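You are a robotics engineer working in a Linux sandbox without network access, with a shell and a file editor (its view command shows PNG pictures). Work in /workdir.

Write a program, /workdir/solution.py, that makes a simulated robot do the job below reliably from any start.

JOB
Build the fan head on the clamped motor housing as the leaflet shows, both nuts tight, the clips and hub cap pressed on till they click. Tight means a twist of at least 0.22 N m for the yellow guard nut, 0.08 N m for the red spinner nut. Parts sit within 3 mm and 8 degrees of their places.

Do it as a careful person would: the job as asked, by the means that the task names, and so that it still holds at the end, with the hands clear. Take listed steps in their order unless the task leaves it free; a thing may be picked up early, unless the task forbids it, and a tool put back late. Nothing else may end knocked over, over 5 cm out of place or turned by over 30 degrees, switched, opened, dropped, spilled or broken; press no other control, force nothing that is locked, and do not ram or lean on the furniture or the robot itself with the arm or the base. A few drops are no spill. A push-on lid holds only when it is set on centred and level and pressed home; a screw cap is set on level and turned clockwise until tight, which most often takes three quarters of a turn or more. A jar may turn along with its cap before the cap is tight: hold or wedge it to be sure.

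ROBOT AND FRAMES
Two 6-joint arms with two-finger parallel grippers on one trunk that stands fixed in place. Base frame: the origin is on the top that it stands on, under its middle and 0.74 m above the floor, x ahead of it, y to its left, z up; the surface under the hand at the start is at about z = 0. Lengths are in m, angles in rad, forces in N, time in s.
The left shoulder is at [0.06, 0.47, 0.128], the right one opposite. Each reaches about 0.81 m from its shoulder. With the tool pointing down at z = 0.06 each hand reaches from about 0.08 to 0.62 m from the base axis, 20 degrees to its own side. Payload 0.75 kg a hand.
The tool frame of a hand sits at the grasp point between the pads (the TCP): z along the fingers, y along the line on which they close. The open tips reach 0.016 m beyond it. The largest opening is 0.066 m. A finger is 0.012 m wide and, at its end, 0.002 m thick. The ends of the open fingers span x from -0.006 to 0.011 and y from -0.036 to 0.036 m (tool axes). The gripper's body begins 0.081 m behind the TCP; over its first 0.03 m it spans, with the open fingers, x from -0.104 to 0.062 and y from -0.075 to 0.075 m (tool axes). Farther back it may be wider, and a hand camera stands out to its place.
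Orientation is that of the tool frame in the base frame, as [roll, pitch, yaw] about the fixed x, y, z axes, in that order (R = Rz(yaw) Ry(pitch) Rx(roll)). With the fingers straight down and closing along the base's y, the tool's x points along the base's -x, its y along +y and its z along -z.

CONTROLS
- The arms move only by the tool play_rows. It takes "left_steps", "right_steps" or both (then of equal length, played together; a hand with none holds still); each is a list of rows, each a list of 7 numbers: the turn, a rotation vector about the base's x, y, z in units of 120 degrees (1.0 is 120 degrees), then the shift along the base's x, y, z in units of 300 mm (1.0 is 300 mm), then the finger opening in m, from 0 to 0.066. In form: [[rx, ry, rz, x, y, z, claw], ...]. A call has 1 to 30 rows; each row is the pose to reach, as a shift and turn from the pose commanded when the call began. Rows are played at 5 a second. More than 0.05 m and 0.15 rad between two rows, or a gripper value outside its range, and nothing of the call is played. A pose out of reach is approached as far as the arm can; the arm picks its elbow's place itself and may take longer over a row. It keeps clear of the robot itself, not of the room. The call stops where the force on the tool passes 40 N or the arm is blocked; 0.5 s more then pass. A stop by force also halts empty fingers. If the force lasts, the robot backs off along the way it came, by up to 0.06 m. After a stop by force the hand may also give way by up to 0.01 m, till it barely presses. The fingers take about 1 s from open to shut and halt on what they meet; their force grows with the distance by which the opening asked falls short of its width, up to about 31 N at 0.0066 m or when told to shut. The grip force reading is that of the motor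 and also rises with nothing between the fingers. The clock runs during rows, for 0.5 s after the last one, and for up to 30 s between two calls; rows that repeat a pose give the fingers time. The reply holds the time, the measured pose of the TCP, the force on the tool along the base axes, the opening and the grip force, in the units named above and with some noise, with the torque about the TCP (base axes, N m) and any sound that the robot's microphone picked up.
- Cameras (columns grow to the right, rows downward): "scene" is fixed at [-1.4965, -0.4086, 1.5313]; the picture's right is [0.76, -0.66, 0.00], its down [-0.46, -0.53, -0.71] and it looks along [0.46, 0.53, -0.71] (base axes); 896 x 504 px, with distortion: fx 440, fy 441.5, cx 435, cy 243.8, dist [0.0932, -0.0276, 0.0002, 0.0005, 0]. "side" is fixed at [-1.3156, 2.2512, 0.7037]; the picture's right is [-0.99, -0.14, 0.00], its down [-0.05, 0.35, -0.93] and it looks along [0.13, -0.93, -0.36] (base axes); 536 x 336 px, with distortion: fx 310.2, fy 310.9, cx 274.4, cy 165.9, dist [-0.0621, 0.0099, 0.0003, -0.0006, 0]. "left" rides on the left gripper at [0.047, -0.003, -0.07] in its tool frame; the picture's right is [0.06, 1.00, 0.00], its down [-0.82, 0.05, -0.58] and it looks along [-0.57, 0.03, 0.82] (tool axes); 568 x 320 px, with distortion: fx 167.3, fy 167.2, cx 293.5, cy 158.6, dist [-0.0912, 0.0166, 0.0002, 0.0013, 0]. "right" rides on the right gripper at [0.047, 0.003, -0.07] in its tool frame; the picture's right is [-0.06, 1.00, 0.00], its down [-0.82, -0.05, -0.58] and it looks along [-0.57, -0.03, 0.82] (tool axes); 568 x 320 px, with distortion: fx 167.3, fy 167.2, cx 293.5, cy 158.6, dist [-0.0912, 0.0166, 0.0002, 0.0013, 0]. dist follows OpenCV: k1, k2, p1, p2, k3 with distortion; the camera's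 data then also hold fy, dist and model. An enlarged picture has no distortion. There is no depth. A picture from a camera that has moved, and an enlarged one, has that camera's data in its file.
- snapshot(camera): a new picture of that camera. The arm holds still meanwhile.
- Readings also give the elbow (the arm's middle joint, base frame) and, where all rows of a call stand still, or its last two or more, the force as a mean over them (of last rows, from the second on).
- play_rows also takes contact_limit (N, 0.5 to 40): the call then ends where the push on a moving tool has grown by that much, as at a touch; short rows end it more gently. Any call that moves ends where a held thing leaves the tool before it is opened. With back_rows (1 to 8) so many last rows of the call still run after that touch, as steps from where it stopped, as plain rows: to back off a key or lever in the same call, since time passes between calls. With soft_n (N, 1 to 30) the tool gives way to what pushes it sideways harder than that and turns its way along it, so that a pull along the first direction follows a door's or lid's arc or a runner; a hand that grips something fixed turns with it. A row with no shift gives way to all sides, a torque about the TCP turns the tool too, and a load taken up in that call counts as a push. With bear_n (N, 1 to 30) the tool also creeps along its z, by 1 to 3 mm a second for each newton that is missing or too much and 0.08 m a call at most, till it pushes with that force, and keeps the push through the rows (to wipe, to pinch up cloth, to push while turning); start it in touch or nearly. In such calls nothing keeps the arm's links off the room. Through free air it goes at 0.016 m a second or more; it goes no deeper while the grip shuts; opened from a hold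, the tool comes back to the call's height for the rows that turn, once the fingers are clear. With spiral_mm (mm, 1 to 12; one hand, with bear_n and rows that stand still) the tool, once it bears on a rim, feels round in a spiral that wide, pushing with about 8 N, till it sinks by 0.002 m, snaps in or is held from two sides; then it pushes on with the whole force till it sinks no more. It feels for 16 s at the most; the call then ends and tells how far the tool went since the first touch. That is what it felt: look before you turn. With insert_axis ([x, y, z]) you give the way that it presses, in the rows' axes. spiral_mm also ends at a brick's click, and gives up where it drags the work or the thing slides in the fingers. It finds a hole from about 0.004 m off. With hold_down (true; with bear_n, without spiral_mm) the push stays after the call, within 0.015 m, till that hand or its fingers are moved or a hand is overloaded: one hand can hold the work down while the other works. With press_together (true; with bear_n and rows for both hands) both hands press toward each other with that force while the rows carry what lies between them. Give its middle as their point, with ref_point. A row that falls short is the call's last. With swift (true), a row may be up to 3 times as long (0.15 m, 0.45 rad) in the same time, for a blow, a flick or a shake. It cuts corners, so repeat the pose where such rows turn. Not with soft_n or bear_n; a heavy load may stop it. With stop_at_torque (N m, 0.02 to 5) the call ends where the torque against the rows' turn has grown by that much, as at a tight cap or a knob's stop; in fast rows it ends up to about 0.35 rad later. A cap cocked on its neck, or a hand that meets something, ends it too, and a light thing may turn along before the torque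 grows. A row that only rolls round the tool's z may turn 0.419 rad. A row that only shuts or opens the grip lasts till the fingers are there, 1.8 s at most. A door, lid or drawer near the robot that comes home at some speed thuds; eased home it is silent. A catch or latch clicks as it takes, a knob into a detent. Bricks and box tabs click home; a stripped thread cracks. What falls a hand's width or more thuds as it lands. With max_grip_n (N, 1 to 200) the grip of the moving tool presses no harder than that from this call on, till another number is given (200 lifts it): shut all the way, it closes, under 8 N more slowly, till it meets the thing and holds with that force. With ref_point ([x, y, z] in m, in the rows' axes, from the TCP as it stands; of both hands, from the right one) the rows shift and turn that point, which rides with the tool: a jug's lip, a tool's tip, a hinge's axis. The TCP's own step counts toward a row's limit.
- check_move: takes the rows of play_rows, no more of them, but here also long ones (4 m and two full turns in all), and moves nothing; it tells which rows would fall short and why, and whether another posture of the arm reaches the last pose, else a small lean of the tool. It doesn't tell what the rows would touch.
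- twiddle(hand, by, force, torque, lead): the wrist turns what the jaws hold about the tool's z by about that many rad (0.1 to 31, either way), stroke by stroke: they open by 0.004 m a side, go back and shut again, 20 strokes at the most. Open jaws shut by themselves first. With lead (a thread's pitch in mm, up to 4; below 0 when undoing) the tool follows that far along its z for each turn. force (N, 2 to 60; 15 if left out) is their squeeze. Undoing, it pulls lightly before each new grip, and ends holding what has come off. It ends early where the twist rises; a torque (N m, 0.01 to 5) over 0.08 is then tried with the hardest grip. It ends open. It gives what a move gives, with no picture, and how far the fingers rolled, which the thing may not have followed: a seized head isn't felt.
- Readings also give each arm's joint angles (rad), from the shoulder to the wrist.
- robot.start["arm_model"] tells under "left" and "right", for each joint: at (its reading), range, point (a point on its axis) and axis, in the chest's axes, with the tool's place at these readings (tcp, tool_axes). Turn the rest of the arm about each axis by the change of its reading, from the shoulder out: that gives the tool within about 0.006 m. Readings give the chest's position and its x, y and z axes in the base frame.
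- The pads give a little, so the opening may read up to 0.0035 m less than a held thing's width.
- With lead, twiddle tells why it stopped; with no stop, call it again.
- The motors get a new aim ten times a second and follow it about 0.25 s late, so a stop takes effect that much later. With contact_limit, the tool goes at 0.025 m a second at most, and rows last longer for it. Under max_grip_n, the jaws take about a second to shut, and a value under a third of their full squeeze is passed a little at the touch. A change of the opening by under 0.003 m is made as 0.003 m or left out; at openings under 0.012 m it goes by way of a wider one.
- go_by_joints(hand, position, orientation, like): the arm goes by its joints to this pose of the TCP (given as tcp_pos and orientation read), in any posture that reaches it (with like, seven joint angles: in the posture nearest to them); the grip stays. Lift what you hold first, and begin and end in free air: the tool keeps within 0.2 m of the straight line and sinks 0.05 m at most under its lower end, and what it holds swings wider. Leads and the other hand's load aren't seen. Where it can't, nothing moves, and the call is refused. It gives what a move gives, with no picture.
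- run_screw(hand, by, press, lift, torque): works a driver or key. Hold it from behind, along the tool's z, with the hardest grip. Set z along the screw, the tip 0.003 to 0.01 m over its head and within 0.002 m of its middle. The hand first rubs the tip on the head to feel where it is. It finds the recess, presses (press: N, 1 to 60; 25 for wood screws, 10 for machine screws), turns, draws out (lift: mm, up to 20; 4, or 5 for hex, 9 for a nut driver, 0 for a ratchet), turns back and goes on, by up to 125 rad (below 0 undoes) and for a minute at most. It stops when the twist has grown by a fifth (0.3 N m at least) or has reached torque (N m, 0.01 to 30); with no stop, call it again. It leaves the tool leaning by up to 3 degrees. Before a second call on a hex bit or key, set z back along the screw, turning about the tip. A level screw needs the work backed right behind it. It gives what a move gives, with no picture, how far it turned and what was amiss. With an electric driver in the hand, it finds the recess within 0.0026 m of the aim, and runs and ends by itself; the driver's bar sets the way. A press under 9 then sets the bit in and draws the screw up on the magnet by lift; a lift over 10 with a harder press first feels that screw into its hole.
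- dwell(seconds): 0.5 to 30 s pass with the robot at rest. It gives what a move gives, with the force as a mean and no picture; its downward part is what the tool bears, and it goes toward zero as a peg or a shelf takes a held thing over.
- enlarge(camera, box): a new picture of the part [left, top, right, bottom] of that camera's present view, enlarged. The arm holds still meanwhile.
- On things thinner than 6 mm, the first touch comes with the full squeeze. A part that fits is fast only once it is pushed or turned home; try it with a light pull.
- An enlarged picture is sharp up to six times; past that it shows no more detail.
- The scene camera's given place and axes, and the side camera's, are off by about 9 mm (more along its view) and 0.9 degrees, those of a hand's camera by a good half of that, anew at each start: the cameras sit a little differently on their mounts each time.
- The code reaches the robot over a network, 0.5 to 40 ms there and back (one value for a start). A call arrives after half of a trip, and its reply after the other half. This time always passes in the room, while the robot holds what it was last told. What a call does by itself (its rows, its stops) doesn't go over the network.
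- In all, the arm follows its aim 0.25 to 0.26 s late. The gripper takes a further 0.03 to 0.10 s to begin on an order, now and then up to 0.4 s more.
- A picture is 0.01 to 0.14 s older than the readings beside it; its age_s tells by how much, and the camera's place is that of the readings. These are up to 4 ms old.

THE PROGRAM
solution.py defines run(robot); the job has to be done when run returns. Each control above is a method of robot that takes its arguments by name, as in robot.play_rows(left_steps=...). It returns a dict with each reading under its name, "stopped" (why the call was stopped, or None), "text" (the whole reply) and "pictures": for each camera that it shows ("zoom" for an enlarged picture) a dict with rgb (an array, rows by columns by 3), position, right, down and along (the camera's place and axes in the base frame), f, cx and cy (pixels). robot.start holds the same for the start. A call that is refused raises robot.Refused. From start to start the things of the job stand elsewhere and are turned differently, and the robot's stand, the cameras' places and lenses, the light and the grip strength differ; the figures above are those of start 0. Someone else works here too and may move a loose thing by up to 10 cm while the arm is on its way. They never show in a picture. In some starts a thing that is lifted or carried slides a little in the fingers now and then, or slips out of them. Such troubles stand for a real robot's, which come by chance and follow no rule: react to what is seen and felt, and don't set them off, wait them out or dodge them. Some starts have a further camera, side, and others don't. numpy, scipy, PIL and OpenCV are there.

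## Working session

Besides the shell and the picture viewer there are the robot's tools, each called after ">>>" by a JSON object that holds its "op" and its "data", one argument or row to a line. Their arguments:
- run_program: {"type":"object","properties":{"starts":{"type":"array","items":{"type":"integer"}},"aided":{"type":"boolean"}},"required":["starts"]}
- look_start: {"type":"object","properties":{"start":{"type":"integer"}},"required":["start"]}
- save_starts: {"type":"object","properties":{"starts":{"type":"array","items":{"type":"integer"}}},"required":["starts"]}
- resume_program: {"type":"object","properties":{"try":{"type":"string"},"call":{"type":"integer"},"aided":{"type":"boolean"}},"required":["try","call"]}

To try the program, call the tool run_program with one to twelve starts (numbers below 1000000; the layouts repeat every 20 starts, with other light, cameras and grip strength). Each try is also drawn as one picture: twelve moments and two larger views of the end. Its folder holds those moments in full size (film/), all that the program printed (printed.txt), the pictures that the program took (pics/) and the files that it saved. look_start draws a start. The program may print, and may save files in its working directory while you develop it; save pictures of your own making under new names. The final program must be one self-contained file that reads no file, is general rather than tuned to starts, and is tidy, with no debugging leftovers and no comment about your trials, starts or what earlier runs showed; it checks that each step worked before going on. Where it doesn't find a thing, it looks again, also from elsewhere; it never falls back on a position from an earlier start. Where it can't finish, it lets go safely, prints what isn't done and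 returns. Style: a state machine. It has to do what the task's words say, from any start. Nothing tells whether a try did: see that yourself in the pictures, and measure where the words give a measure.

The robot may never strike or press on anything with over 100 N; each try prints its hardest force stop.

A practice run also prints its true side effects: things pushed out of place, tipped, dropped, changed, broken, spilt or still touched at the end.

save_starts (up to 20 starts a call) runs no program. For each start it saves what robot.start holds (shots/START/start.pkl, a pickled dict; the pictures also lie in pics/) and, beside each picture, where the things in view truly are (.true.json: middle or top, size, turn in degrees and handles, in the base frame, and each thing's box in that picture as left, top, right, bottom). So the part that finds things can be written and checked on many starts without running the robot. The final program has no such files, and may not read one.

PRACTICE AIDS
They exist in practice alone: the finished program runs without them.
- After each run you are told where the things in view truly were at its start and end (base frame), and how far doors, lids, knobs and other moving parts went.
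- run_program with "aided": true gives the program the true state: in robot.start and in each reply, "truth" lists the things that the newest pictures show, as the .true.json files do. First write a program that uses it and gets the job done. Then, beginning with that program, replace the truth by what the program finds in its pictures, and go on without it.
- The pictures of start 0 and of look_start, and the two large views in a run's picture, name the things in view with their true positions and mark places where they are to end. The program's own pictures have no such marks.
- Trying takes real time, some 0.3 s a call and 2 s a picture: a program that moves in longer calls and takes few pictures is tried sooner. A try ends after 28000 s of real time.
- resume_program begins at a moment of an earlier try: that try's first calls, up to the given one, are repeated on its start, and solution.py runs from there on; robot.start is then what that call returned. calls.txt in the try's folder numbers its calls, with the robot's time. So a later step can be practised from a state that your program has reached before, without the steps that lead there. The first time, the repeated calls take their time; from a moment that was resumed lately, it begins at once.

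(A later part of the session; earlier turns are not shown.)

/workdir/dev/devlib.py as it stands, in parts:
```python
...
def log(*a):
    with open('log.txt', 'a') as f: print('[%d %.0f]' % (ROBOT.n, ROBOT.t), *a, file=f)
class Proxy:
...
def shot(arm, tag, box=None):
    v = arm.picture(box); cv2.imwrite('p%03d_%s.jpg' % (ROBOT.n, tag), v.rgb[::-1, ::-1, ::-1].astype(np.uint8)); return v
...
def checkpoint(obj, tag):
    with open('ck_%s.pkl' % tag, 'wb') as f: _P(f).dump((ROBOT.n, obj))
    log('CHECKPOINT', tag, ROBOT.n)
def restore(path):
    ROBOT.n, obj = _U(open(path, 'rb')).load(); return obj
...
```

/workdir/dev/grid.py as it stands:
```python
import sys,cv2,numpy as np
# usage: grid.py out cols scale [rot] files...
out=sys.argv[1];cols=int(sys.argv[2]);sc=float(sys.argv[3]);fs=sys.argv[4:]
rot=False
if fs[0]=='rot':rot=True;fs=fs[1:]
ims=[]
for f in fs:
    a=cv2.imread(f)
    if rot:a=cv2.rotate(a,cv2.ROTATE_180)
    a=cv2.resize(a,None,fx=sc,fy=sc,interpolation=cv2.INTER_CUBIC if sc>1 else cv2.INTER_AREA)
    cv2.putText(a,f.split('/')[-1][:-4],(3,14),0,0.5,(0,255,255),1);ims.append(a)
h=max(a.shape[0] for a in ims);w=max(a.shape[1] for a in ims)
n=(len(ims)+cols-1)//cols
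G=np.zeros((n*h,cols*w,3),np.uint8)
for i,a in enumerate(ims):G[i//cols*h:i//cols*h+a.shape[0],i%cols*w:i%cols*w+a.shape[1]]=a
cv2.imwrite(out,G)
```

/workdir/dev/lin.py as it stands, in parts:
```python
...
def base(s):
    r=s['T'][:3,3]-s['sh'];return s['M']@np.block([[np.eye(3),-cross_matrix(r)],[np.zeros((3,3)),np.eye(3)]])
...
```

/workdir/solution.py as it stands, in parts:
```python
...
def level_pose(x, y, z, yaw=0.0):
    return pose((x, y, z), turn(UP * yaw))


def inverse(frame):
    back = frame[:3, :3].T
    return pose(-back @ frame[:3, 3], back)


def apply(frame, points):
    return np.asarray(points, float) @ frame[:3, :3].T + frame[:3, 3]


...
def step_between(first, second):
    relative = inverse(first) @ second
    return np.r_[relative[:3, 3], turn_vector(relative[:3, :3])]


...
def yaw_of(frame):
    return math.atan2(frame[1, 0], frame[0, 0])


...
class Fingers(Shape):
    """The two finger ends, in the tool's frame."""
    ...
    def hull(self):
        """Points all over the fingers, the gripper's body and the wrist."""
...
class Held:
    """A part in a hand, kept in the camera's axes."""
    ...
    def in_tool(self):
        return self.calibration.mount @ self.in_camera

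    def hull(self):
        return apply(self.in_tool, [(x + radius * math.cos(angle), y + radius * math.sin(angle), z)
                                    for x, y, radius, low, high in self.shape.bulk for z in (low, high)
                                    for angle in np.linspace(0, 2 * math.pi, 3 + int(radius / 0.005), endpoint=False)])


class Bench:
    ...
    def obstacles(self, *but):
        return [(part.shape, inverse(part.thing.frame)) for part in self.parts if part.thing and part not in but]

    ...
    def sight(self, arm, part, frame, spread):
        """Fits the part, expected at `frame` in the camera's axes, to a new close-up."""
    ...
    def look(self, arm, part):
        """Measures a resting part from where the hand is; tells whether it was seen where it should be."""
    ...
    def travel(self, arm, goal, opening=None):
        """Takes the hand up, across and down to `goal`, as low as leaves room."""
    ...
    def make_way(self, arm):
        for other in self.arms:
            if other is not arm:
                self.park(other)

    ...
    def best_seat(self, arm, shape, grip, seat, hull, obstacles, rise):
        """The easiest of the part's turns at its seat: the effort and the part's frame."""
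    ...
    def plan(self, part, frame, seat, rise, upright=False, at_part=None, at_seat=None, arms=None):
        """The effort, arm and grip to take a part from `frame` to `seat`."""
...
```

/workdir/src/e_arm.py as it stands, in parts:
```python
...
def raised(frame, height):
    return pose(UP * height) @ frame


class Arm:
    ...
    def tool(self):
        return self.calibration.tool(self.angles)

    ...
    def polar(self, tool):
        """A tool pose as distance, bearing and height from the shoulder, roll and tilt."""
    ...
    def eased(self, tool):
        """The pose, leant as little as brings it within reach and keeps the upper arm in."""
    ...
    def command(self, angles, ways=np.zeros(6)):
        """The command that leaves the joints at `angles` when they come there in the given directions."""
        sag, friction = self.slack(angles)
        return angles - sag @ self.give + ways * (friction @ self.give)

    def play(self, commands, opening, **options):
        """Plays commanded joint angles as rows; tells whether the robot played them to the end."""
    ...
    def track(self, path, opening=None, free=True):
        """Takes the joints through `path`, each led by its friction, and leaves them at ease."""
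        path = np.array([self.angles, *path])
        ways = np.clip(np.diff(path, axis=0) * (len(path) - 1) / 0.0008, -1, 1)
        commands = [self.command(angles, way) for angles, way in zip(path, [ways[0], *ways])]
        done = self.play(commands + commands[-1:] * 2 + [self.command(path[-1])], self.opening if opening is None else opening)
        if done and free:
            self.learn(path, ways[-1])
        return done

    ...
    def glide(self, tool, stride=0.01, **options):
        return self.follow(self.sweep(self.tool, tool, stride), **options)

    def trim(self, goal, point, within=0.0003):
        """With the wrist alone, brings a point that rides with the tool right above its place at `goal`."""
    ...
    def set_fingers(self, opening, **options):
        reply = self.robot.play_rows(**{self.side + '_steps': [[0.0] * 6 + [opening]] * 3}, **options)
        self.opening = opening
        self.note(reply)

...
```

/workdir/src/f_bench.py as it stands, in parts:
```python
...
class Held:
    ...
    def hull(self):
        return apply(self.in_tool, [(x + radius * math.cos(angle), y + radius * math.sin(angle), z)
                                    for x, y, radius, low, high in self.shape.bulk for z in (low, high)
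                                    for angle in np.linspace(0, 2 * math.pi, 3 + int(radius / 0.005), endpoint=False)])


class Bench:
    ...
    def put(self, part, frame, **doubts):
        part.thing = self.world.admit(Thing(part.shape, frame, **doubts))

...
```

>>> {"op": "run_program", "data": {
  "starts": [4],
  "aided": true
}}

```text
start 4: the program ran to its end; ended at 48 s after 31 calls; force stops 0; side effects: none; picture: runs/011_start4/film.png
truly, at the start (base frame, m): fan motor middle [0.462, -0.025, 0.039], turned 42.0 degrees; grey rear guard middle [0.214, 0.227, 0.022], turned -33.0 degrees; teal rotor middle [0.541, 0.232, 0.01], turned 170.0 degrees; white front guard middle [0.218, -0.223, 0.026], turned -162.0 degrees; yellow guard nut middle [0.436, 0.392, 0.007], turned -71.0 degrees; red spinner nut middle [0.448, -0.292, 0.008], turned 6.0 degrees; teal hub cap middle [0.489, -0.399, 0.007], turned 29.0 degrees; blue guard clip middle [0.298, -0.055, 0.007], turned 24.0 degrees; blue guard clip middle [0.416, 0.08, 0.007], turned -32.0 degrees; blue guard clip middle [0.36, -0.385, 0.007], turned -150.0 degrees; leaflet middle [0.634, -0.09, 0.133], turned -90.0 degrees
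truly, at the end (base frame, m): fan motor middle [0.462, -0.025, 0.039], turned 42.0 degrees; grey rear guard middle [0.214, 0.227, 0.022], turned -33.0 degrees; teal rotor middle [0.541, 0.232, 0.01], turned 170.0 degrees; white front guard middle [0.218, -0.223, 0.026], turned -162.0 degrees; yellow guard nut middle [0.436, 0.392, 0.007], turned -71.0 degrees; red spinner nut middle [0.448, -0.292, 0.008], turned 6.0 degrees; teal hub cap middle [0.489, -0.399, 0.007], turned 29.0 degrees; blue guard clip middle [0.298, -0.055, 0.007], turned 24.0 degrees; blue guard clip middle [0.416, 0.08, 0.007], turned -32.0 degrees; blue guard clip middle [0.36, -0.385, 0.007], turned -150.0 degrees
```

```bash
cd /workdir; cut -c1-220 runs/011_start4/log.txt; python3 dev/grid.py dev/a.png 4 0.45 runs/011_start4/s0*.jpg
```

```text
[0 0] ['fan motor', 'grey rear guard', 'teal rotor', 'white front guard', 'yellow guard nut', 'red spinner nut', 'teal hub cap', 'blue guard clip', 'blue guard clip', 'blue guard clip', 'leaflet', 'motor housing']
[1 0] sight fingers share 1.00 n 72 sc 0.16 moved [ 2.9   2.37 -0.09  7.39 -0.83 -5.73] sd [4.73 3.04 5.98 5.22 5.22 5.22]
[2 0] sight fingers share 1.00 n 72 sc 0.19 moved [  2.63  -1.49 -12.44  -3.81   3.4    0.82] sd [4.72 3.04 5.99 5.22 5.22 5.22]
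[4 8] arrive [-0.59  0.97  2.19 -8.73  1.61 -0.39] [51.97 16.99  1.81 31.93  9.03  2.95  3.87  2.2 ]
[5 8] sight grey rear guard share 0.97 n 187 sc 0.20 moved [ 10.05  33.12  -3.05 109.7  -23.11  44.79] sd [21.92 29.1   6.36 72.54 51.54 85.8 ]
[6 8] sight motor housing share 0.90 n 65 sc 0.25 moved [ -0.07  -3.75   0.64  -0.11 -10.96   3.18] sd [14.68 12.57  2.41 15.4  10.34 64.29]
[6 8] cal [-10.72  -2.85  -1.76  91.12  -3.42 -69.8   -2.74   2.18   1.66   0.02   2.16   8.18   0.95   1.71   0.93  -1.64   0.43]
[7 11] arrive [-0.17  2.25  2.16  0.92  4.53  2.16] [53.11 17.08  1.83 25.87  7.84  2.86  3.69  2.2 ]
[8 11] sight grey rear guard share 0.99 n 78 sc 0.18 moved [-1.91 -6.01  0.95 -9.31  7.5  -1.12] sd [ 4.32  9.69  1.79 14.68  5.77  5.9 ]
[9 11] sight motor housing share 0.90 n 94 sc 0.33 moved [ 1.06  1.4   0.77  0.37 -2.28 -1.41] sd [0.8  0.69 0.82 4.2  4.47 5.88]
[9 11] cal [-18.81  -0.58  -9.78  83.25   2.62 -94.16  -2.74   2.16   1.65  -0.25   2.19   8.18   0.62   1.76  -0.64   0.5   -1.24]
[10 15] arrive [ 0.63 -0.41  0.4   3.72  3.49 -1.96] [50.11 16.73  1.82 24.58  7.43  2.57  3.68  2.09]
[11 15] sight grey rear guard share 0.96 n 81 sc 0.23 moved [ 0.49  1.64  0.9   4.89  1.51 -0.4 ] sd [0.87 0.9  0.98 6.38 6.01 4.12]
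[12 15] sight motor housing share 0.88 n 78 sc 0.40 moved [-0.36  0.1   0.04 -1.13 -0.01  1.35] sd [0.42 0.46 0.41 3.7  3.99 4.23]
[12 15] cal [-18.82   2.11 -13.33  86.06  -2.95 -92.5   -2.61   2.62   1.63   5.27   0.93   8.07   0.28   2.42   0.09   2.02  -1.05]
[13 18] arrive [-0.08 -0.87  0.81 -2.86  0.89  0.95] [51.77 16.85  1.83 26.35  7.68  2.56  3.76  2.12]
[14 18] sight grey rear guard share 0.99 n 196 sc 0.22 moved [ 0.44 -0.27  0.17 -0.84 -0.34  1.24] sd [0.42 0.47 0.53 3.81 3.64 3.85]
[15 18] sight motor housing share 0.88 n 22 sc 0.10 moved [ 0.48 -0.5   1.22 -4.59  2.68  2.42] sd [0.36 0.4  0.47 3.54 3.69 3.89]
[15 18] cal [-19.04  -2.62 -10.35  87.27  -3.86 -94.19  -2.77   2.58   1.59   5.03   2.54   8.48   0.37   2.26  -0.     5.02  -0.27]
[16 23] arrive [ 0.85 -0.33 -0.84 -3.76  2.71 -3.77] [50.4  16.72  1.67 25.51  7.83  2.58  3.65  2.29]
[17 23] sight grey rear guard share 0.96 n 195 sc 0.38 moved [ 0.79  1.21  0.5   1.69 -1.2   1.85] sd [0.4  0.33 0.33 3.82 3.55 3.59]
[17 23] cal [-18.83  -2.6  -10.35  86.43  -3.55 -94.2   -2.78   2.55   1.59   4.68   2.68   8.51   0.35   2.24  -0.15   4.2    0.63]
[19 32] arrive [ 0.64 -0.33 -0.36  0.91  3.85 -2.1 ] [53.8  17.3   1.72 35.3   7.76  3.04  3.52  2.21]
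[20 32] sight white front guard share 0.95 n 142 sc 0.17 moved [  8.09  21.42   2.51  50.15 -54.62  -1.09] sd [24.46 27.68  6.4  67.66 57.72 85.84]
[21 32] sight motor housing share 0.81 n 63 sc 0.25 moved [8.48 6.64 1.06 5.98 3.27 5.63] sd [13.97  8.28  1.76  7.86  8.62 43.42]
[21 32] cal [ 14.42  -3.58   0.11   8.06 -63.76  -1.11   1.84  -5.35  11.65  -3.71  -2.65  -2.57  -3.4   -1.46  -1.36   0.67  -1.25]
[22 36] arrive [ 0.17  1.22 -3.38  1.35  0.51 -2.98] [50.43 17.46  1.62 35.97  6.26  3.03  3.12  2.34]
[23 36] sight white front guard share 0.96 n 64 sc 0.38 moved [ 3.49 -2.78  0.97 -1.86 -4.59  5.27] sd [6.19 3.96 2.25 7.55 7.77 5.99]
[24 36] sight motor housing share 0.87 n 86 sc 0.40 moved [ 0.3   0.67  0.08 -0.24 -1.56  3.59] sd [0.86 0.91 1.4  4.57 5.05 5.65]
[24 36] cal [  3.13  -1.38  -4.89   2.31 -63.14 -17.03   1.82  -5.32  11.65  -3.36  -2.43  -2.56  -4.17  -0.55  -1.79   0.11  -0.15]
[25 40] arrive [  0.46  -0.05   6.27 -10.08   7.     1.35] [56.91 17.12  1.57 31.85  2.9   3.05  3.57  2.33]
[26 40] sight motor housing share 0.85 n 75 sc 0.41 moved [ 1.72  0.32  0.07 -3.67 -4.17 -1.19] sd [0.73 0.52 0.4  3.97 4.6  4.1 ]
[26 40] cal [  7.49  -1.95  -5.84  -1.6  -57.87 -11.58   1.52  -5.77  11.66  -9.78   1.25  -1.42  -4.04  -0.69  -2.24   1.01   2.28]
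[27 43] arrive [ 0.99 -1.29 -0.67  7.49  5.93 -1.24] [53.93 16.82  1.57 29.99  3.01  2.94  4.07  2.33]
[28 43] sight white front guard share 0.93 n 124 sc 0.27 moved [ 0.24 -0.95  0.07 -1.6  -3.63  0.22] sd [0.45 0.41 0.46 4.   4.1  4.13]
[28 43] cal [  7.67  -2.25  -5.95  -2.65 -59.92 -11.74   1.47  -5.72  11.65  -9.27   1.9   -1.29  -4.21  -0.89  -1.46  -0.77   2.84]
[29 48] arrive [ 0.92 -1.61  0.44 -0.14  5.91 -1.88] [53.54 16.69  1.52 30.23  3.39  2.9   4.08  2.43]
[30 48] sight white front guard share 0.91 n 116 sc 0.29 moved [-0.71 -0.34  0.26  1.77  2.34  1.06] sd [0.49 0.53 0.38 3.61 4.09 3.77]
[31 48] sight motor housing share 1.00 n 16 sc 0.20 moved [ 0.04  0.3   0.26 -0.86 -0.99  2.43] sd [0.42 0.47 0.46 3.46 3.8  3.89]
[31 48] cal [  6.99  -2.51  -2.66   0.1  -62.29 -11.32   1.51  -5.71  11.67  -9.17   1.47  -1.31  -4.02  -0.99  -0.82  -0.91   1.57]
[31 48] fan motor [462. -25.   0.] [0. 0. 0. 0. 0. 0.] [10.  10.   0.2  1.   1.  50. ]
[31 48] grey rear guard [217.93 225.4    0.01] [ 4.17  0.8   0.01  0.07  0.25 12.83] [3.43 3.04 0.19 0.96 0.95 6.84]
[31 48] teal rotor [548.33 224.62   0.  ] [0. 0. 0. 0. 0. 0.] [10.  10.   0.2  1.   1.  50. ]
[31 48] white front guard [ 224.94 -224.87   -0.01] [-6.03  3.93 -0.01  0.1  -0.23 14.9 ] [3.45 3.04 0.19 0.95 0.96 6.87]
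[31 48] yellow guard nut [436. 392.   0.] [0. 0. 0. 0. 0. 0.] [10.   10.    0.2   1.    1.    0.01]
[31 48] red spinner nut [ 448. -292.    0.] [0. 0. 0. 0. 0. 0.] [10.   10.    0.2   1.    1.    0.01]
[31 48] teal hub cap [ 489. -399.    0.] [0. 0. 0. 0. 0. 0.] [10.   10.    0.2   1.    1.    0.01]
[31 48] blue guard clip [298. -55.   0.] [0. 0. 0. 0. 0. 0.] [10.   10.    0.2   1.    1.    0.01]
[31 48] blue guard clip [416.  80.   0.] [0. 0. 0. 0. 0. 0.] [10.   10.    0.2   1.    1.    0.01]
[31 48] blue guard clip [ 360. -385.    0.] [0. 0. 0. 0. 0. 0.] [10.   10.    0.2   1.    1.    0.01]
[31 48] leaflet [537. -90.   0.] [0. 0. 0. 0. 0. 0.] [10.  10.   0.2  1.   1.  50. ]
[31 48] motor housing [314.89  28.74   0.  ] [ 4.89 -1.26  0.   -0.24 -0.38  6.67] [3.08 3.3  0.18 0.89 0.93 6.63]
[31 48] CHECKPOINT cal 31
[31 48] cpu 1.4908962650000002
```

View /workdir/dev/a.png

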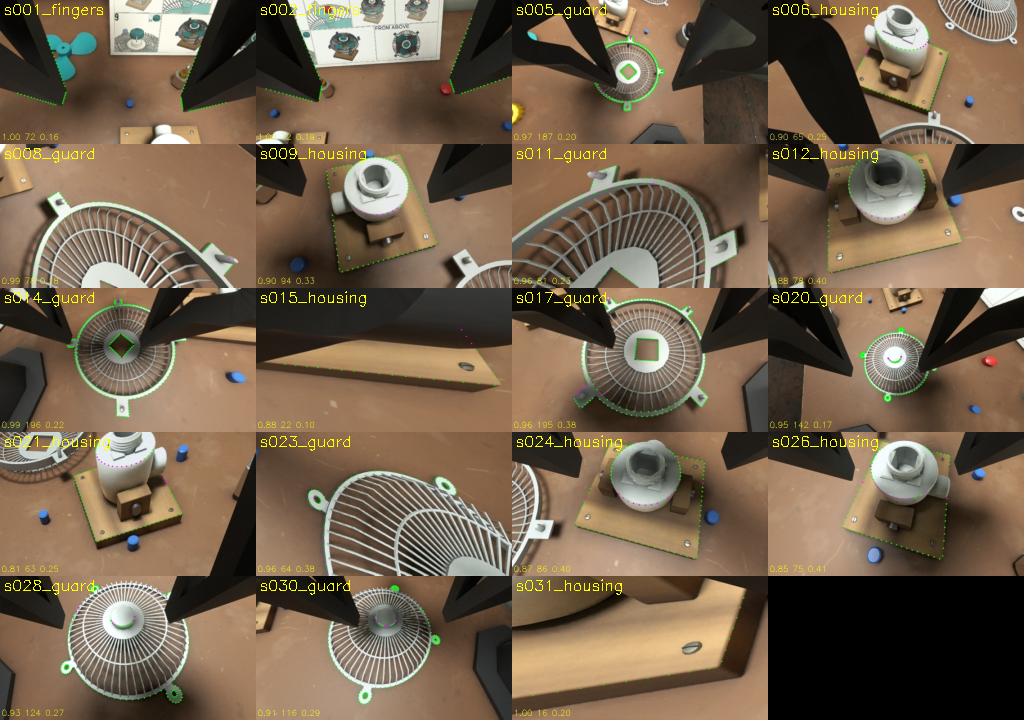

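```bash
cd /workdir; python3 - <<'E'
s=open('src/e_arm.py').read()
s=s.replace('''        commands = [self.command(angles, way) for angles, way in zip(path, [ways[0], *ways])]
        done = self.play(commands + commands[-1:] * 2 + [self.command(path[-1])], self.opening if opening is None else opening)
''','''        commands = [self.command(angles, way) for angles, way in zip(path[:-1], [ways[0], *ways])]
        commands += [self.command(path[-1] + left * (path[-2] - path[-1]), ways[-1]) for left in (0.4, 0.1, 0, 0)]
        done = self.play(commands + [self.command(path[-1])], self.opening if opening is None else opening)
''')
open('src/e_arm.py','w').write(s)
E
cat > dev/xp.py <<'E'

def state(a, tag, goal=None):
    log(tag, 'tcp', a.tool[:3, 3] * 1e3, 'F', a.force, 'T', a.reply[a.side + '_wrist_torque'], 'w %.1f' % (a.width * 1e3), 'gf', a.reply[a.side + '_gripper_force'],
        *(() if goal is None else ('miss', (a.tool[:3, 3] - goal[:3, 3]) * 1e3, step_between(goal, a.tool)[3:] * 1e3)))
def regard(B, a, sd=(1.5, 1.5, 1.0, 30, 30, 30)):
    h = a.held; s = B.sight(a, h.part, h.in_camera, np.diag(np.array(sd) * 1e-3) ** 2 * (1 if h.shape.period else np.array([1, 1, 1, 1, 1, 1e-6])))
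    if s and s.convincing: h.in_camera = s.frame
    log('held in tool', h.in_tool[:3, 3] * 1e3, 'axis', h.in_tool[:3, 2] * 1e3, 'world axis', (a.tool @ h.in_tool)[:3, 2] * 1e3)
def pick(B, a, p, grip, **k):
    hold = p.shape.hold; B.make_way(a)
    above = p.shape.top - hold.floor
    if hold.out: above = 0.05
    B.travel(a, raised(p.thing.frame @ grip, above + 0.035), opening=hold.opening); B.look(a, p)
    a.glide(raised(p.thing.frame @ grip, min(above, 0.012) + 0.006)); B.look(a, p)
    goal = p.thing.frame @ grip
    a.glide(goal, 0.005); state(a, 'at part', goal)
    a.set_fingers(0.0, **k); state(a, 'shut', goal)
    a.held = Held(p, a); p.thing = None; regard(B, a)
    a.glide(a.eased(raised(a.tool, 0.02))); state(a, 'lifted'); regard(B, a)
def seat_goal(B, a, seat, rise):
    h = a.held; grip = inverse(h.in_tool)
    e, f = B.best_seat(a, h.shape, grip, seat, Fingers(a.width + .005).hull(), B.obstacles(), rise); log('seat effort', e)
    return f
E
cat > dev/x2.py <<'E'

def main(robot):
    B, P = restore('/workdir/runs/011_start4/ck_cal.pkl'); L, R = B.arms; B.clutter = 0.0
    m = P[Motor]; H = P[Housing]
    seat = H.thing.frame @ level_pose(0, 0, 0.045, math.pi / 2)
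    e, a, grip = B.plan(m, m.thing.frame, seat, 0.045); log('plan', e, a.side, grip[:3, 3] * 1e3, grip[:3, 2], a.polar(m.thing.frame @ grip))
    pick(B, a, m, grip); checkpoint((B, P), 'motor')
    f = seat_goal(B, a, seat, 0.045); rel = inverse(H.thing.frame) @ f; rel[2, 3] = 0
    at = lambda z: H.thing.frame @ raised(rel, z) @ inverse(a.held.in_tool)
    B.travel(a, a.eased(at(0.0857 + 0.025))); regard(B, a); B.look(a, H)
    a.glide(at(0.0857 + 0.003)); state(a, 'hover', at(0.0887)); B.look(a, H)
    a.trim(at(0.0887), a.held.in_tool[:3, 3]); state(a, 'trimmed', at(0.0887))
    for z in np.arange(0.080, 0.03, -0.005):
        a.glide(at(z), 0.004, free=False); state(a, 'z %.0f' % (z * 1e3), at(z))
        if a.tool[2, 3] - at(z)[2, 3] > 0.004: break
    shot(a, 'in', [190, 60, 390, 172])
    a.set_fingers(m.shape.hold.width + 0.005); a.held = None
    a.glide(a.eased(raised(a.tool, 0.06))); shot(a, 'after', [190, 30, 390, 142])
E
cat src/*.py dev/devlib.py dev/xp.py dev/x2.py > solution.py; python3 -c "import solution"
```

```text
(no output)
```

>>> {"op": "resume_program", "data": {
  "try": "011_start4",
  "call": 31
}}

```text
start 4: the program ran to its end; ended at 48 s after 0 calls; force stops 0; side effects: none; picture: runs/012_start4/film.png
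truly, at the start (base frame, m): fan motor middle [0.462, -0.025, 0.039], turned 42.0 degrees; grey rear guard middle [0.214, 0.227, 0.022], turned -33.0 degrees; teal rotor middle [0.541, 0.232, 0.01], turned 170.0 degrees; white front guard middle [0.218, -0.223, 0.026], turned -162.0 degrees; yellow guard nut middle [0.436, 0.392, 0.007], turned -71.0 degrees; red spinner nut middle [0.448, -0.292, 0.008], turned 6.0 degrees; teal hub cap middle [0.489, -0.399, 0.007], turned 29.0 degrees; blue guard clip middle [0.298, -0.055, 0.007], turned 24.0 degrees; blue guard clip middle [0.416, 0.08, 0.007], turned -32.0 degrees; blue guard clip middle [0.36, -0.385, 0.007], turned -150.0 degrees; leaflet middle [0.634, -0.09, 0.133], turned -90.0 degrees
truly, at the end (base frame, m): fan motor middle [0.462, -0.025, 0.039], turned 42.0 degrees; grey rear guard middle [0.214, 0.227, 0.022], turned -33.0 degrees; teal rotor middle [0.541, 0.232, 0.01], turned 170.0 degrees; white front guard middle [0.218, -0.223, 0.026], turned -162.0 degrees; yellow guard nut middle [0.436, 0.392, 0.007], turned -71.0 degrees; red spinner nut middle [0.448, -0.292, 0.008], turned 6.0 degrees; teal hub cap middle [0.489, -0.399, 0.007], turned 29.0 degrees; blue guard clip middle [0.298, -0.055, 0.007], turned 24.0 degrees; blue guard clip middle [0.416, 0.08, 0.007], turned -32.0 degrees; blue guard clip middle [0.36, -0.385, 0.007], turned -150.0 degrees
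EXC ", line 1330, in main
    e, a, grip = B.plan(m, m.thing.frame, seat, 0.045); log('plan', e, a.side, grip[:3, 3] * 1e3, grip[:3, 2], a.polar(m.thing.frame @ grip))
                                                                       ^^^^^^
AttributeError: 'NoneType' object has no attribute 'side'
```

```bash
cd /workdir; sed -i 's/level_pose(0, 0, 0.045, math.pi/level_pose(0, 0, 0.049, math.pi/' dev/x2.py; cat src/*.py dev/devlib.py dev/xp.py dev/x2.py > solution.py; cat > dev/t.py <<'E'
import solution as S,numpy as np,math
from solution import *
class R: start=None;Refused=Exception
S.ROBOT=S.Proxy(R())
B,P=restore('/workdir/runs/011_start4/ck_cal.pkl');m=P[Motor];H=P[Housing]
seat = H.thing.frame @ level_pose(0, 0, 0.049, math.pi / 2)
e,a,g=B.plan(m, m.thing.frame, seat, 0.045);print(e,a and a.side,g)
E
PYTHONPATH=. python3 dev/t.py
```

```text
Traceback (most recent call last):
  File "/workdir/dev/t.py", line 1, in <module>
    import solution as S,numpy as np,math
  File "/workdir/solution.py", line 3, in <module>
    import cv2
ModuleNotFoundError: No module named 'cv2'
```

```bash
cd /workdir; sed -i '1i import sys;sys.path.insert(0,"/workdir")' dev/t.py; python3 dev/t.py
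```

```text
3.3757309085399934 right [[-0.96  0.    0.3  -0.  ]
 [ 0.    1.    0.    0.  ]
 [-0.3   0.   -0.96  0.06]
 [ 0.    0.    0.    1.  ]]
```

>>> {"op": "resume_program", "data": {
  "try": "011_start4",
  "call": 31
}}

```text
start 4: the program ran to its end; ended at 98 s after 32 calls; force stops 0; side effects: none; picture: runs/013_start4/film.png
truly, at the start (base frame, m): fan motor middle [0.462, -0.025, 0.039], turned 42.0 degrees; grey rear guard middle [0.214, 0.227, 0.022], turned -33.0 degrees; teal rotor middle [0.541, 0.232, 0.01], turned 170.0 degrees; white front guard middle [0.218, -0.223, 0.026], turned -162.0 degrees; yellow guard nut middle [0.436, 0.392, 0.007], turned -71.0 degrees; red spinner nut middle [0.448, -0.292, 0.008], turned 6.0 degrees; teal hub cap middle [0.489, -0.399, 0.007], turned 29.0 degrees; blue guard clip middle [0.298, -0.055, 0.007], turned 24.0 degrees; blue guard clip middle [0.416, 0.08, 0.007], turned -32.0 degrees; blue guard clip middle [0.36, -0.385, 0.007], turned -150.0 degrees; leaflet middle [0.634, -0.09, 0.133], turned -90.0 degrees
truly, at the end (base frame, m): fan motor middle [0.31, 0.03, 0.087], turned 89.0 degrees; grey rear guard middle [0.214, 0.227, 0.022], turned -33.0 degrees; teal rotor middle [0.541, 0.232, 0.01], turned 170.0 degrees; white front guard middle [0.218, -0.223, 0.026], turned -162.0 degrees; yellow guard nut middle [0.436, 0.392, 0.007], turned -71.0 degrees; teal hub cap middle [0.489, -0.399, 0.007], turned 29.0 degrees; blue guard clip middle [0.189, 0.045, 0.007], turned 2.0 degrees; blue guard clip middle [0.416, 0.08, 0.007], turned -32.0 degrees; leaflet middle [0.634, -0.09, 0.133], turned -90.0 degrees
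```

```bash
cd /workdir; D=$(ls -d runs/* | tail -1); cut -c1-220 $D/log.txt; python3 dev/grid.py dev/a.png 3 0.6 $(ls $D/[sp]0*.jpg | sort -t/ -k3.2)
```

```text
[31 0] plan 3.3757309085399934 right [-0.54  0.   57.36] [ 0.3   0.   -0.96] [ 0.6   0.84  0.06 -0.1  -0.03 -0.3 ]
[33 52] sight fan motor share 0.83 n 67 sc 0.33 moved [ 5.12 -2.91 -0.1   0.21  0.13  4.19] sd [10.58 10.58  0.6   3.76  3.61 50.53]
[35 55] sight fan motor share 0.84 n 64 sc 0.40 moved [ 0.07 -0.02  0.74  0.13 -1.16  7.55] sd [ 0.34  0.33  0.49  3.7   3.53 21.8 ]
[36 58] at part tcp [467.12 -23.88  58.04] F [-1.6 -1.3 -0.8] T [0.05, -0.02, -0.03] w 28.1 gf 0.0 miss [0.16 0.46 0.7 ] [-2.34 -1.07  0.77]
[37 59] shut tcp [467.22 -23.88  58.14] F [2.  2.1 0.9] T [-0.12, 0.16, -0.05] w 14.8 gf 33.4 miss [0.26 0.46 0.8 ] [-2.33 -1.07  0.77]
[38 59] sight fan motor share 0.84 n 42 sc 0.32 moved [ 0.18 -0.1   0.58 -4.81  2.35 22.06] sd [ 1.5  1.5  1.  30.  30.  30. ]
[38 59] held in tool [16.86 -0.4  55.05] axis [-298.72    7.29 -954.31] world axis [ -1.69   4.91 999.99]
[39 61] lifted tcp [466.73 -24.21  71.43] F [ 7.   6.7 -1.6] T [-0.06, 0.04, -0.02] w 14.8 gf 32.8
[40 61] sight fan motor share 0.78 n 39 sc 0.40 moved [ 0.06 -0.01  0.01  0.22 -1.12  4.9 ] sd [ 1.5  1.5  1.  30.  30.  30. ]
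[40 61] held in tool [16.81 -0.41 55.06] axis [-297.66    7.04 -954.64] world axis [  4.34  10.   999.94]
[40 61] CHECKPOINT motor 40
[40 61] seat effort 2.7867923879785033
[42 65] sight fan motor share 0.79 n 38 sc 0.39 moved [ 0.02  0.08 -0.13  2.6   3.04 -6.51] sd [ 1.5  1.5  1.  30.  30.  30. ]
[42 65] held in tool [16.83 -0.34 55.2 ] axis [-300.62    4.51 -953.73] world axis [  8.27   6.24 999.95]
[43 65] sight motor housing share 0.74 n 53 sc 0.40 moved [-0.65  0.28  0.25  2.36  2.32  2.46] sd [0.32 0.29 0.26 3.38 3.48 3.72]
[44 67] hover tcp [315.92  29.13 145.75] F [ 7.9 13.1  3.7] T [-0.2, 0.2, 0.01] w 14.8 gf 33.2 miss [ 1.05  0.82 -0.63] [2.92 0.29 2.94]
[45 67] sight motor housing share 0.83 n 50 sc 0.37 moved [-0.07  0.23  0.29  0.85  3.15  2.31] sd [0.27 0.27 0.24 3.35 3.4  3.58]
[50 76] trimmed tcp [314.8   28.71 146.57] F [ 0.6 -0.3 -2.7] T [0.2, -0.05, -0.03] w 14.8 gf 33.3 miss [-0.19  0.35  0.21] [-6.64 -1.45  1.88]
[51 78] z 80 tcp [315.    28.62 138.44] F [-1.5 -0.7 -2.9] T [0.13, 0.01, 0.01] w 14.8 gf 32.7 miss [-0.    0.26  0.78] [ 4.53 -1.25 -1.63]
[52 80] z 75 tcp [314.89  28.49 132.68] F [ 2.1  5.2 -1.4] T [0.19, -0.07, -0.04] w 14.8 gf 33.0 miss [-0.1   0.13  0.02] [-3.75 -2.11 -0.21]
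[53 82] z 70 tcp [314.65  28.91 128.33] F [ 0.8  3.  -0.6] T [-0.02, 0.1, 0.04] w 14.8 gf 33.4 miss [-0.35  0.55  0.67] [ 4.75 -1.12 -1.63]
[54 84] z 65 tcp [314.55  28.39 122.27] F [-1.2 -1.2 -4.5] T [0.29, -0.11, -0.03] w 14.8 gf 33.0 miss [-0.46  0.03 -0.39] [-2.06 -0.88 -2.23]
[55 86] z 60 tcp [314.49  28.07 117.87] F [ 0.8  0.5 -2.1] T [0.03, 0.05, -0.04] w 14.8 gf 32.9 miss [-0.52 -0.29  0.21] [-1.88 -1.78 -2.24]
[56 88] z 55 tcp [314.81  28.19 112.  ] F [ 4.3  5.9 -0.5] T [-0.17, 0.18, 0.01] w 14.8 gf 33.1 miss [-0.19 -0.17 -0.66] [-3.58  3.22 -1.13]
[57 90] z 50 tcp [314.83  29.16 108.4 ] F [ 2.2  2.3 -1.8] T [0.23, -0.06, -0.04] w 14.8 gf 32.4 miss [-0.18  0.8   0.74] [ 0.57 -3.68 -1.41]
[58 92] z 45 tcp [314.97  29.54 105.69] F [ 5.7 10.8  3.5] T [-0.26, 0.11, 0.01] w 14.8 gf 33.2 miss [-0.04  1.18  3.04] [-1.71 -5.49 -3.24]
[59 94] z 40 tcp [315.18  30.11 104.5 ] F [ 6.1 11.   6.6] T [-0.13, 0.28, 0.05] w 14.8 gf 32.8 miss [0.17 1.75 6.84] [  2.91 -12.49  -1.58]
[63 98] cpu 0.68945546
```

View /workdir/dev/a.png

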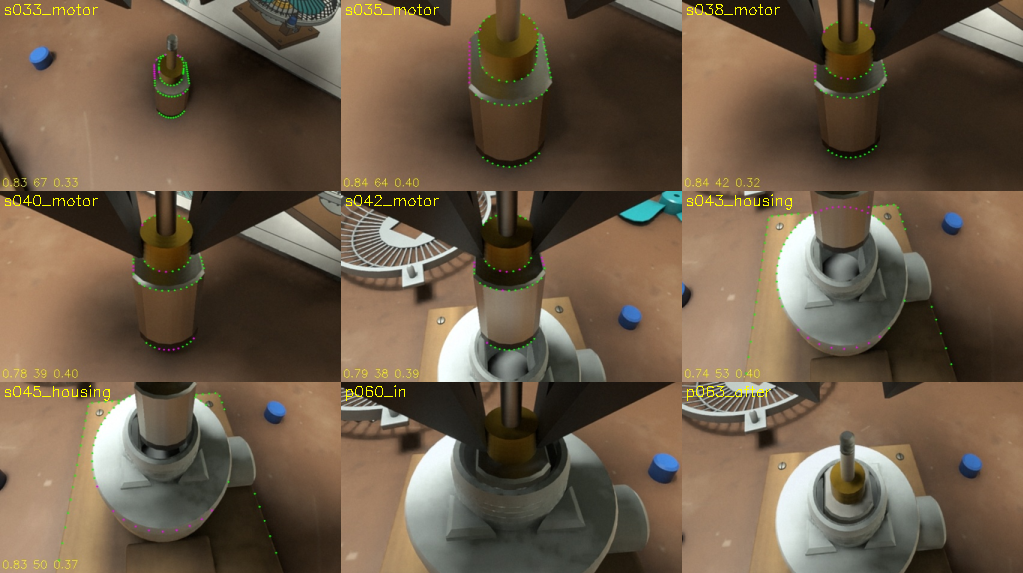

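```bash
cd /workdir; python3 - <<'E'
s=open('src/f_bench.py').read()
s=s.replace('''        return apply(self.in_tool, [(x + radius * math.cos(angle), y + radius * math.sin(angle), z)
                                    for x, y, radius, low, high in self.shape.bulk for z in (low, high)
                                    for angle in np.linspace(0, 2 * math.pi, 3 + int(radius / 0.005), endpoint=False)])
''','''        return apply(self.in_tool, [(x + ring * math.cos(angle), y + ring * math.sin(angle), low)
                                    for x, y, radius, low, _ in self.shape.bulk for ring in np.arange(radius, 0, -0.02)
                                    for angle in np.linspace(0, 2 * math.pi, 3 + int(ring / 0.004), endpoint=False)])
''')
open('src/f_bench.py','w').write(s)
E
cat >> dev/xp.py <<'E'
def insert(B, a, base, rel, high, mouth, zs, look=()):
    f = seat_goal(B, a, base.thing.frame @ rel, high - rel[2, 3]); rel = inverse(base.thing.frame) @ f; rel[2, 3] = 0
    at = lambda z: base.thing.frame @ raised(rel, z) @ inverse(a.held.in_tool)
    B.travel(a, a.eased(at(high + 0.015))); regard(B, a)
    for p in look: B.look(a, p)
    a.glide(at(mouth + 0.003)); state(a, 'hover', at(mouth + .003))
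    for p in look: B.look(a, p)
    a.trim(at(mouth + .003), a.held.in_tool[:3, 3], 0.0005); state(a, 'trimmed', at(mouth + .003))
    for z in zs:
        a.glide(at(z), 0.004, free=False); state(a, 'z %.0f' % (z * 1e3), at(z))
        if a.tool[2, 3] - at(z)[2, 3] > 0.0035: break
def let_go(B, a, up=0.04):
    h = a.held; f = a.tool @ h.in_tool; log('left at', f[:3, 3] * 1e3, f[:3, 2] * 1e3, yaw_of(f))
    a.set_fingers(min(.066, h.shape.hold.width + 0.008)); a.held = None
    B.put(h.part, level_pose(*f[:3, 3], yaw_of(f)), shift=0.002, rise=0.002, tilt=0.02, spin=0.03); h.part.mounted = True
    a.glide(a.eased(raised(a.tool, up))); B.look(a, h.part)
def rel_to(base, p): r = inverse(base.thing.frame) @ p.thing.frame; log('REL', p.shape.name, r[:3, 3] * 1e3, r[:3, 2] * 1e3, yaw_of(r))
E
cat > dev/x2.py <<'E'

def main(robot):
    B, P = restore('/workdir/runs/013_start4/ck_motor.pkl'); L, R = B.arms; H = P[Housing]
    insert(B, R, H, level_pose(0, 0, 0.0485, math.pi / 2), 0.0857, 0.0857, [0.08, 0.046], [H]); let_go(B, R, 0.05); rel_to(H, P[Motor])
    checkpoint((B, P), 'motor_in')
    g = P[RearGuard]; seat = level_pose(0, 0, 0.071)
    e, a, grip = B.plan(g, g.thing.frame, H.thing.frame @ seat, 0.06); log('plan', e, a.side, grip[:3, 3] * 1e3, grip[:3, 2], a.polar(g.thing.frame @ grip))
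    pick(B, a, g, grip); shot(a, 'held'); checkpoint((B, P), 'rear')
    insert(B, a, H, seat, 0.126, 0.0857, [0.08, 0.075, 0.071, 0.067], [H]); shot(a, 'in'); let_go(B, a, 0.05); rel_to(H, g)
    checkpoint((B, P), 'rear_in')
E
cat > dev/mk.sh <<'E'
cd /workdir; cat src/*.py dev/devlib.py dev/xp.py dev/$1.py > solution.py; python3 -c "import solution"
E
cat > dev/see.sh <<'E'
# usage: see.sh cols scale [from-call]
cd /workdir; D=$(ls -d runs/* | tail -1); echo $D; cut -c1-200 $D/log.txt | sed 's/ sd \[.*//; s/  */ /g'; python3 dev/grid.py dev/a.png $1 $2 $(ls $D/[sp][0-9]*.jpg | sort -t/ -k3.2 | awk -F/ -v n=${3:-0} 'substr($3,2,3)+0>=n')
E
sh dev/mk.sh x2
```

```text
(no output)
```

>>> {"op": "resume_program", "data": {
  "try": "013_start4",
  "call": 40
}}

```text
start 4: the program ran to its end; ended at 127 s after 41 calls; force stops 0; side effects: none; picture: runs/014_start4/film.png
truly, at the start (base frame, m): fan motor middle [0.462, -0.025, 0.039], turned 42.0 degrees; grey rear guard middle [0.214, 0.227, 0.022], turned -33.0 degrees; teal rotor middle [0.541, 0.232, 0.01], turned 170.0 degrees; white front guard middle [0.218, -0.223, 0.026], turned -162.0 degrees; yellow guard nut middle [0.436, 0.392, 0.007], turned -71.0 degrees; red spinner nut middle [0.448, -0.292, 0.008], turned 6.0 degrees; teal hub cap middle [0.489, -0.399, 0.007], turned 29.0 degrees; blue guard clip middle [0.298, -0.055, 0.007], turned 24.0 degrees; blue guard clip middle [0.416, 0.08, 0.007], turned -32.0 degrees; blue guard clip middle [0.36, -0.385, 0.007], turned -150.0 degrees; leaflet middle [0.634, -0.09, 0.133], turned -90.0 degrees
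truly, at the end (base frame, m): fan motor middle [0.31, 0.03, 0.087], turned 89.0 degrees; grey rear guard middle [0.31, 0.029, 0.092], turned -89.0 degrees; teal rotor middle [0.541, 0.232, 0.01], turned 170.0 degrees; white front guard middle [0.218, -0.223, 0.026], turned -162.0 degrees; yellow guard nut middle [0.436, 0.392, 0.007], turned -71.0 degrees; red spinner nut middle [0.448, -0.292, 0.008], turned 6.0 degrees; teal hub cap middle [0.489, -0.399, 0.007], turned 29.0 degrees; blue guard clip middle [0.189, 0.045, 0.007], turned 2.0 degrees; blue guard clip middle [0.298, -0.055, 0.007], turned 24.0 degrees; blue guard clip middle [0.416, 0.08, 0.007], turned -32.0 degrees; blue guard clip middle [0.36, -0.385, 0.007], turned -150.0 degrees; leaflet middle [0.634, -0.09, 0.133], turned -90.0 degrees
```

```bash
cd /workdir; sh dev/see.sh 3 0.6 50
```

```text
runs/014_start4
[40 0] seat effort 3.021763469709778
[42 65] sight fan motor share 0.87 n 41 sc 0.41 moved [ 0.11 0.08 -0.23 1.65 1.48 -18.52]
[42 65] held in tool [16.78 -0.33 55.32] axis [-299.11 5.42 -954.2 ] world axis [ 0.64 -3.75 999.99]
[43 65] sight motor housing share 0.74 n 53 sc 0.36 moved [-0.61 0.48 0.3 1.9 2.38 2.75]
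[44 68] hover tcp [314.13 28.82 147.33] F [ 2.8 4.6 -0.5] T [0.08, -0.02, -0.02] w 14.8 gf 33.0 miss [-0.34 0.71 0.85] [-0.96 -2.96 0.73]
[45 68] sight motor housing share 0.80 n 49 sc 0.38 moved [-0.34 0.53 0.22 1.67 2.69 2.58]
[47 71] trimmed tcp [314.3 28.11 147.22] F [3.6 5.8 0.4] T [-0.05, 0.07, 0.05] w 14.8 gf 33.1 miss [-0.28 -0.08 0.78] [ 0.18 -0.84 2.98]
[48 73] z 80 tcp [314.28 26.61 136.85] F [-0.8 -1.5 -3.1] T [0.16, -0.06, -0.02] w 14.8 gf 32.8 miss [-0.3 -1.58 -0.89] [0.16 4.38 2.07]
[49 76] z 46 tcp [314.38 29.22 105.9 ] F [ 0.2 2.8 -0.3] T [0.21, -0.04, 0.0] w 14.8 gf 33.4 miss [-0.2 1.04 2.16] [ 0.01 -4.79 -2.83]
[49 76] left at [314.45 30.02 48.12] [ -1.07 -4.72 999.99] 1.580361875569903
[52 80] sight fan motor share 0.58 n 11 sc 0.19 moved [-0.68 0.33 0.99 -0.94 0.5 -0.3 ]
[52 80] REL fan motor [-0.14 1.32 48.17] [ 0.21 -0.09 1000. ] 1.5734691258299551
[52 80] CHECKPOINT motor_in 52
[52 80] plan 0.04648754010217851 left [ 3.3 -94.4 36.5] [ 0. 0. -1.] [ 0.34 -1.25 0.04 0.68 -0. 0. ]
[55 89] sight grey rear guard share 0.98 n 133 sc 0.22 moved [-0.39 -0.02 0.04 0.01 3.98 -0.06]
[57 92] sight grey rear guard share 0.90 n 79 sc 0.24 moved [-0.05 0.53 0.04 -1.3 2.2 -0.9 ]
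[58 94] at part tcp [170.42 143.06 37.14] F [ 0.2 -2. 1.8] T [0.26, 0.06, 0.0] w 16.0 gf 0.2 miss [ 0.33 -0.72 0.68] [ 2.52 -1.91 -0.38]
[59 96] shut tcp [170.02 142.99 37.22] F [-0.2 -2. 0.1] T [0.13, -0.28, -0.01] w 5.5 gf 32.6 miss [-0.07 -0.79 0.76] [ 2.37 -3.96 2.51]
[60 96] sight grey rear guard share 0.88 n 66 sc 0.24 moved [-0.02 -1.18 0.09 -1.28 -0.45 -8.86]
[60 96] held in tool [ 4.06 94.01 36.94] axis [ -3.52 -1.08 -999.99] world axis [ 0.72 0.91 1000. ]
[61 98] lifted tcp [169.58 144.87 56.05] F [-0.6 0.6 -2.9] T [-0.07, -0.07, -0.05] w 5.1 gf 32.6
[62 98] sight grey rear guard share 0.29 n 19 sc 0.40 moved [ -2.26 3.19 0.69 39.33 23.82 -11.46]
[62 98] held in tool [ 4.06 94.01 36.94] axis [ -3.52 -1.08 -999.99] world axis [ 2.09 -5.2 999.98]
[63 98] CHECKPOINT rear 63
[63 98] seat effort 0.009012152215348738
[65 103] sight grey rear guard share 0.25 n 17 sc 0.49 moved [ -1.98 -0.92 0.44 29.43 -49.07 5.02]
[65 103] held in tool [ 4.06 94.01 36.94] axis [ -3.52 -1.08 -999.99] world axis [ -2.6 16.53 999.86]
[66 103] sight motor housing share 0.44 n 41 sc 0.46 moved [-0.28 0.72 -0.11 0.59 -2.02 -0.05]
[67 106] hover tcp [222.53 23.51 124.32] F [ 0.3 1.9 -1.6] T [0.14, -0.04, 0.01] w 4.7 gf 32.8 miss [ 1.75 -0.02 -1.38] [ 0.65 6.1 -3.38]
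[68 106] sight motor housing share 0.33 n 24 sc 0.52 moved [-0.1 0.59 0.12 3.03 -2.45 0.83]
[73 115] trimmed tcp [223.22 23.42 125.09] F [-1.8 8.5 -3.3] T [-0.24, -0.21, -0.03] w 4.7 gf 33.2 miss [ 2.45 -0.12 -0.62] [20.76 -1.47 -6.69]
[74 117] z 80 tcp [221.54 23.17 117.8 ] F [ 0.9 -1.3 0.6] T [0.09, -0.12, 0.0] w 4.7 gf 33.6 miss [ 0.77 -0.36 0.8 ] [ 1.36 -3.08 -2.06]
[75 119] z 75 tcp [221.29 23.57 111.98] F [-1.3 5.5 -1.7] T [-0.15, -0.1, -0.02] w 4.7 gf 33.3 miss [ 0.51 0.04 -0.02] [ 1.28 -0.97 -2.36]
[76 121] z 71 tcp [220.85 23.18 108.27] F [-1.4 4.6 -1.6] T [-0.31, -0.18, -0.03] w 4.7 gf 33.3 miss [ 0.07 -0.35 0.27] [-0.17 -2.94 0.52]
[77 123] z 67 tcp [220.38 22.77 106.6 ] F [ 0.7 -4.9 5.3] T [0.27, -0.06, 0.07] w 4.7 gf 32.9 miss [-0.4 -0.76 2.59] [ 0.65 -4.78 -2.05]
[78 123] left at [314.27 27.94 69.49] [ 0.28 4.86 999.99] -1.5620573670615958
[81 127] sight grey rear guard share 0.58 n 56 sc 0.34 moved [ -1.15 0.59 0.06 0.65 7.17 -19.22]
[81 127] REL grey rear guard [-0.66 -0.67 69.41] [ -0.63 -6.98 999.98] -1.5887657008478484
[81 127] CHECKPOINT rear_in 81
[81 127] cpu 1.04344718
```

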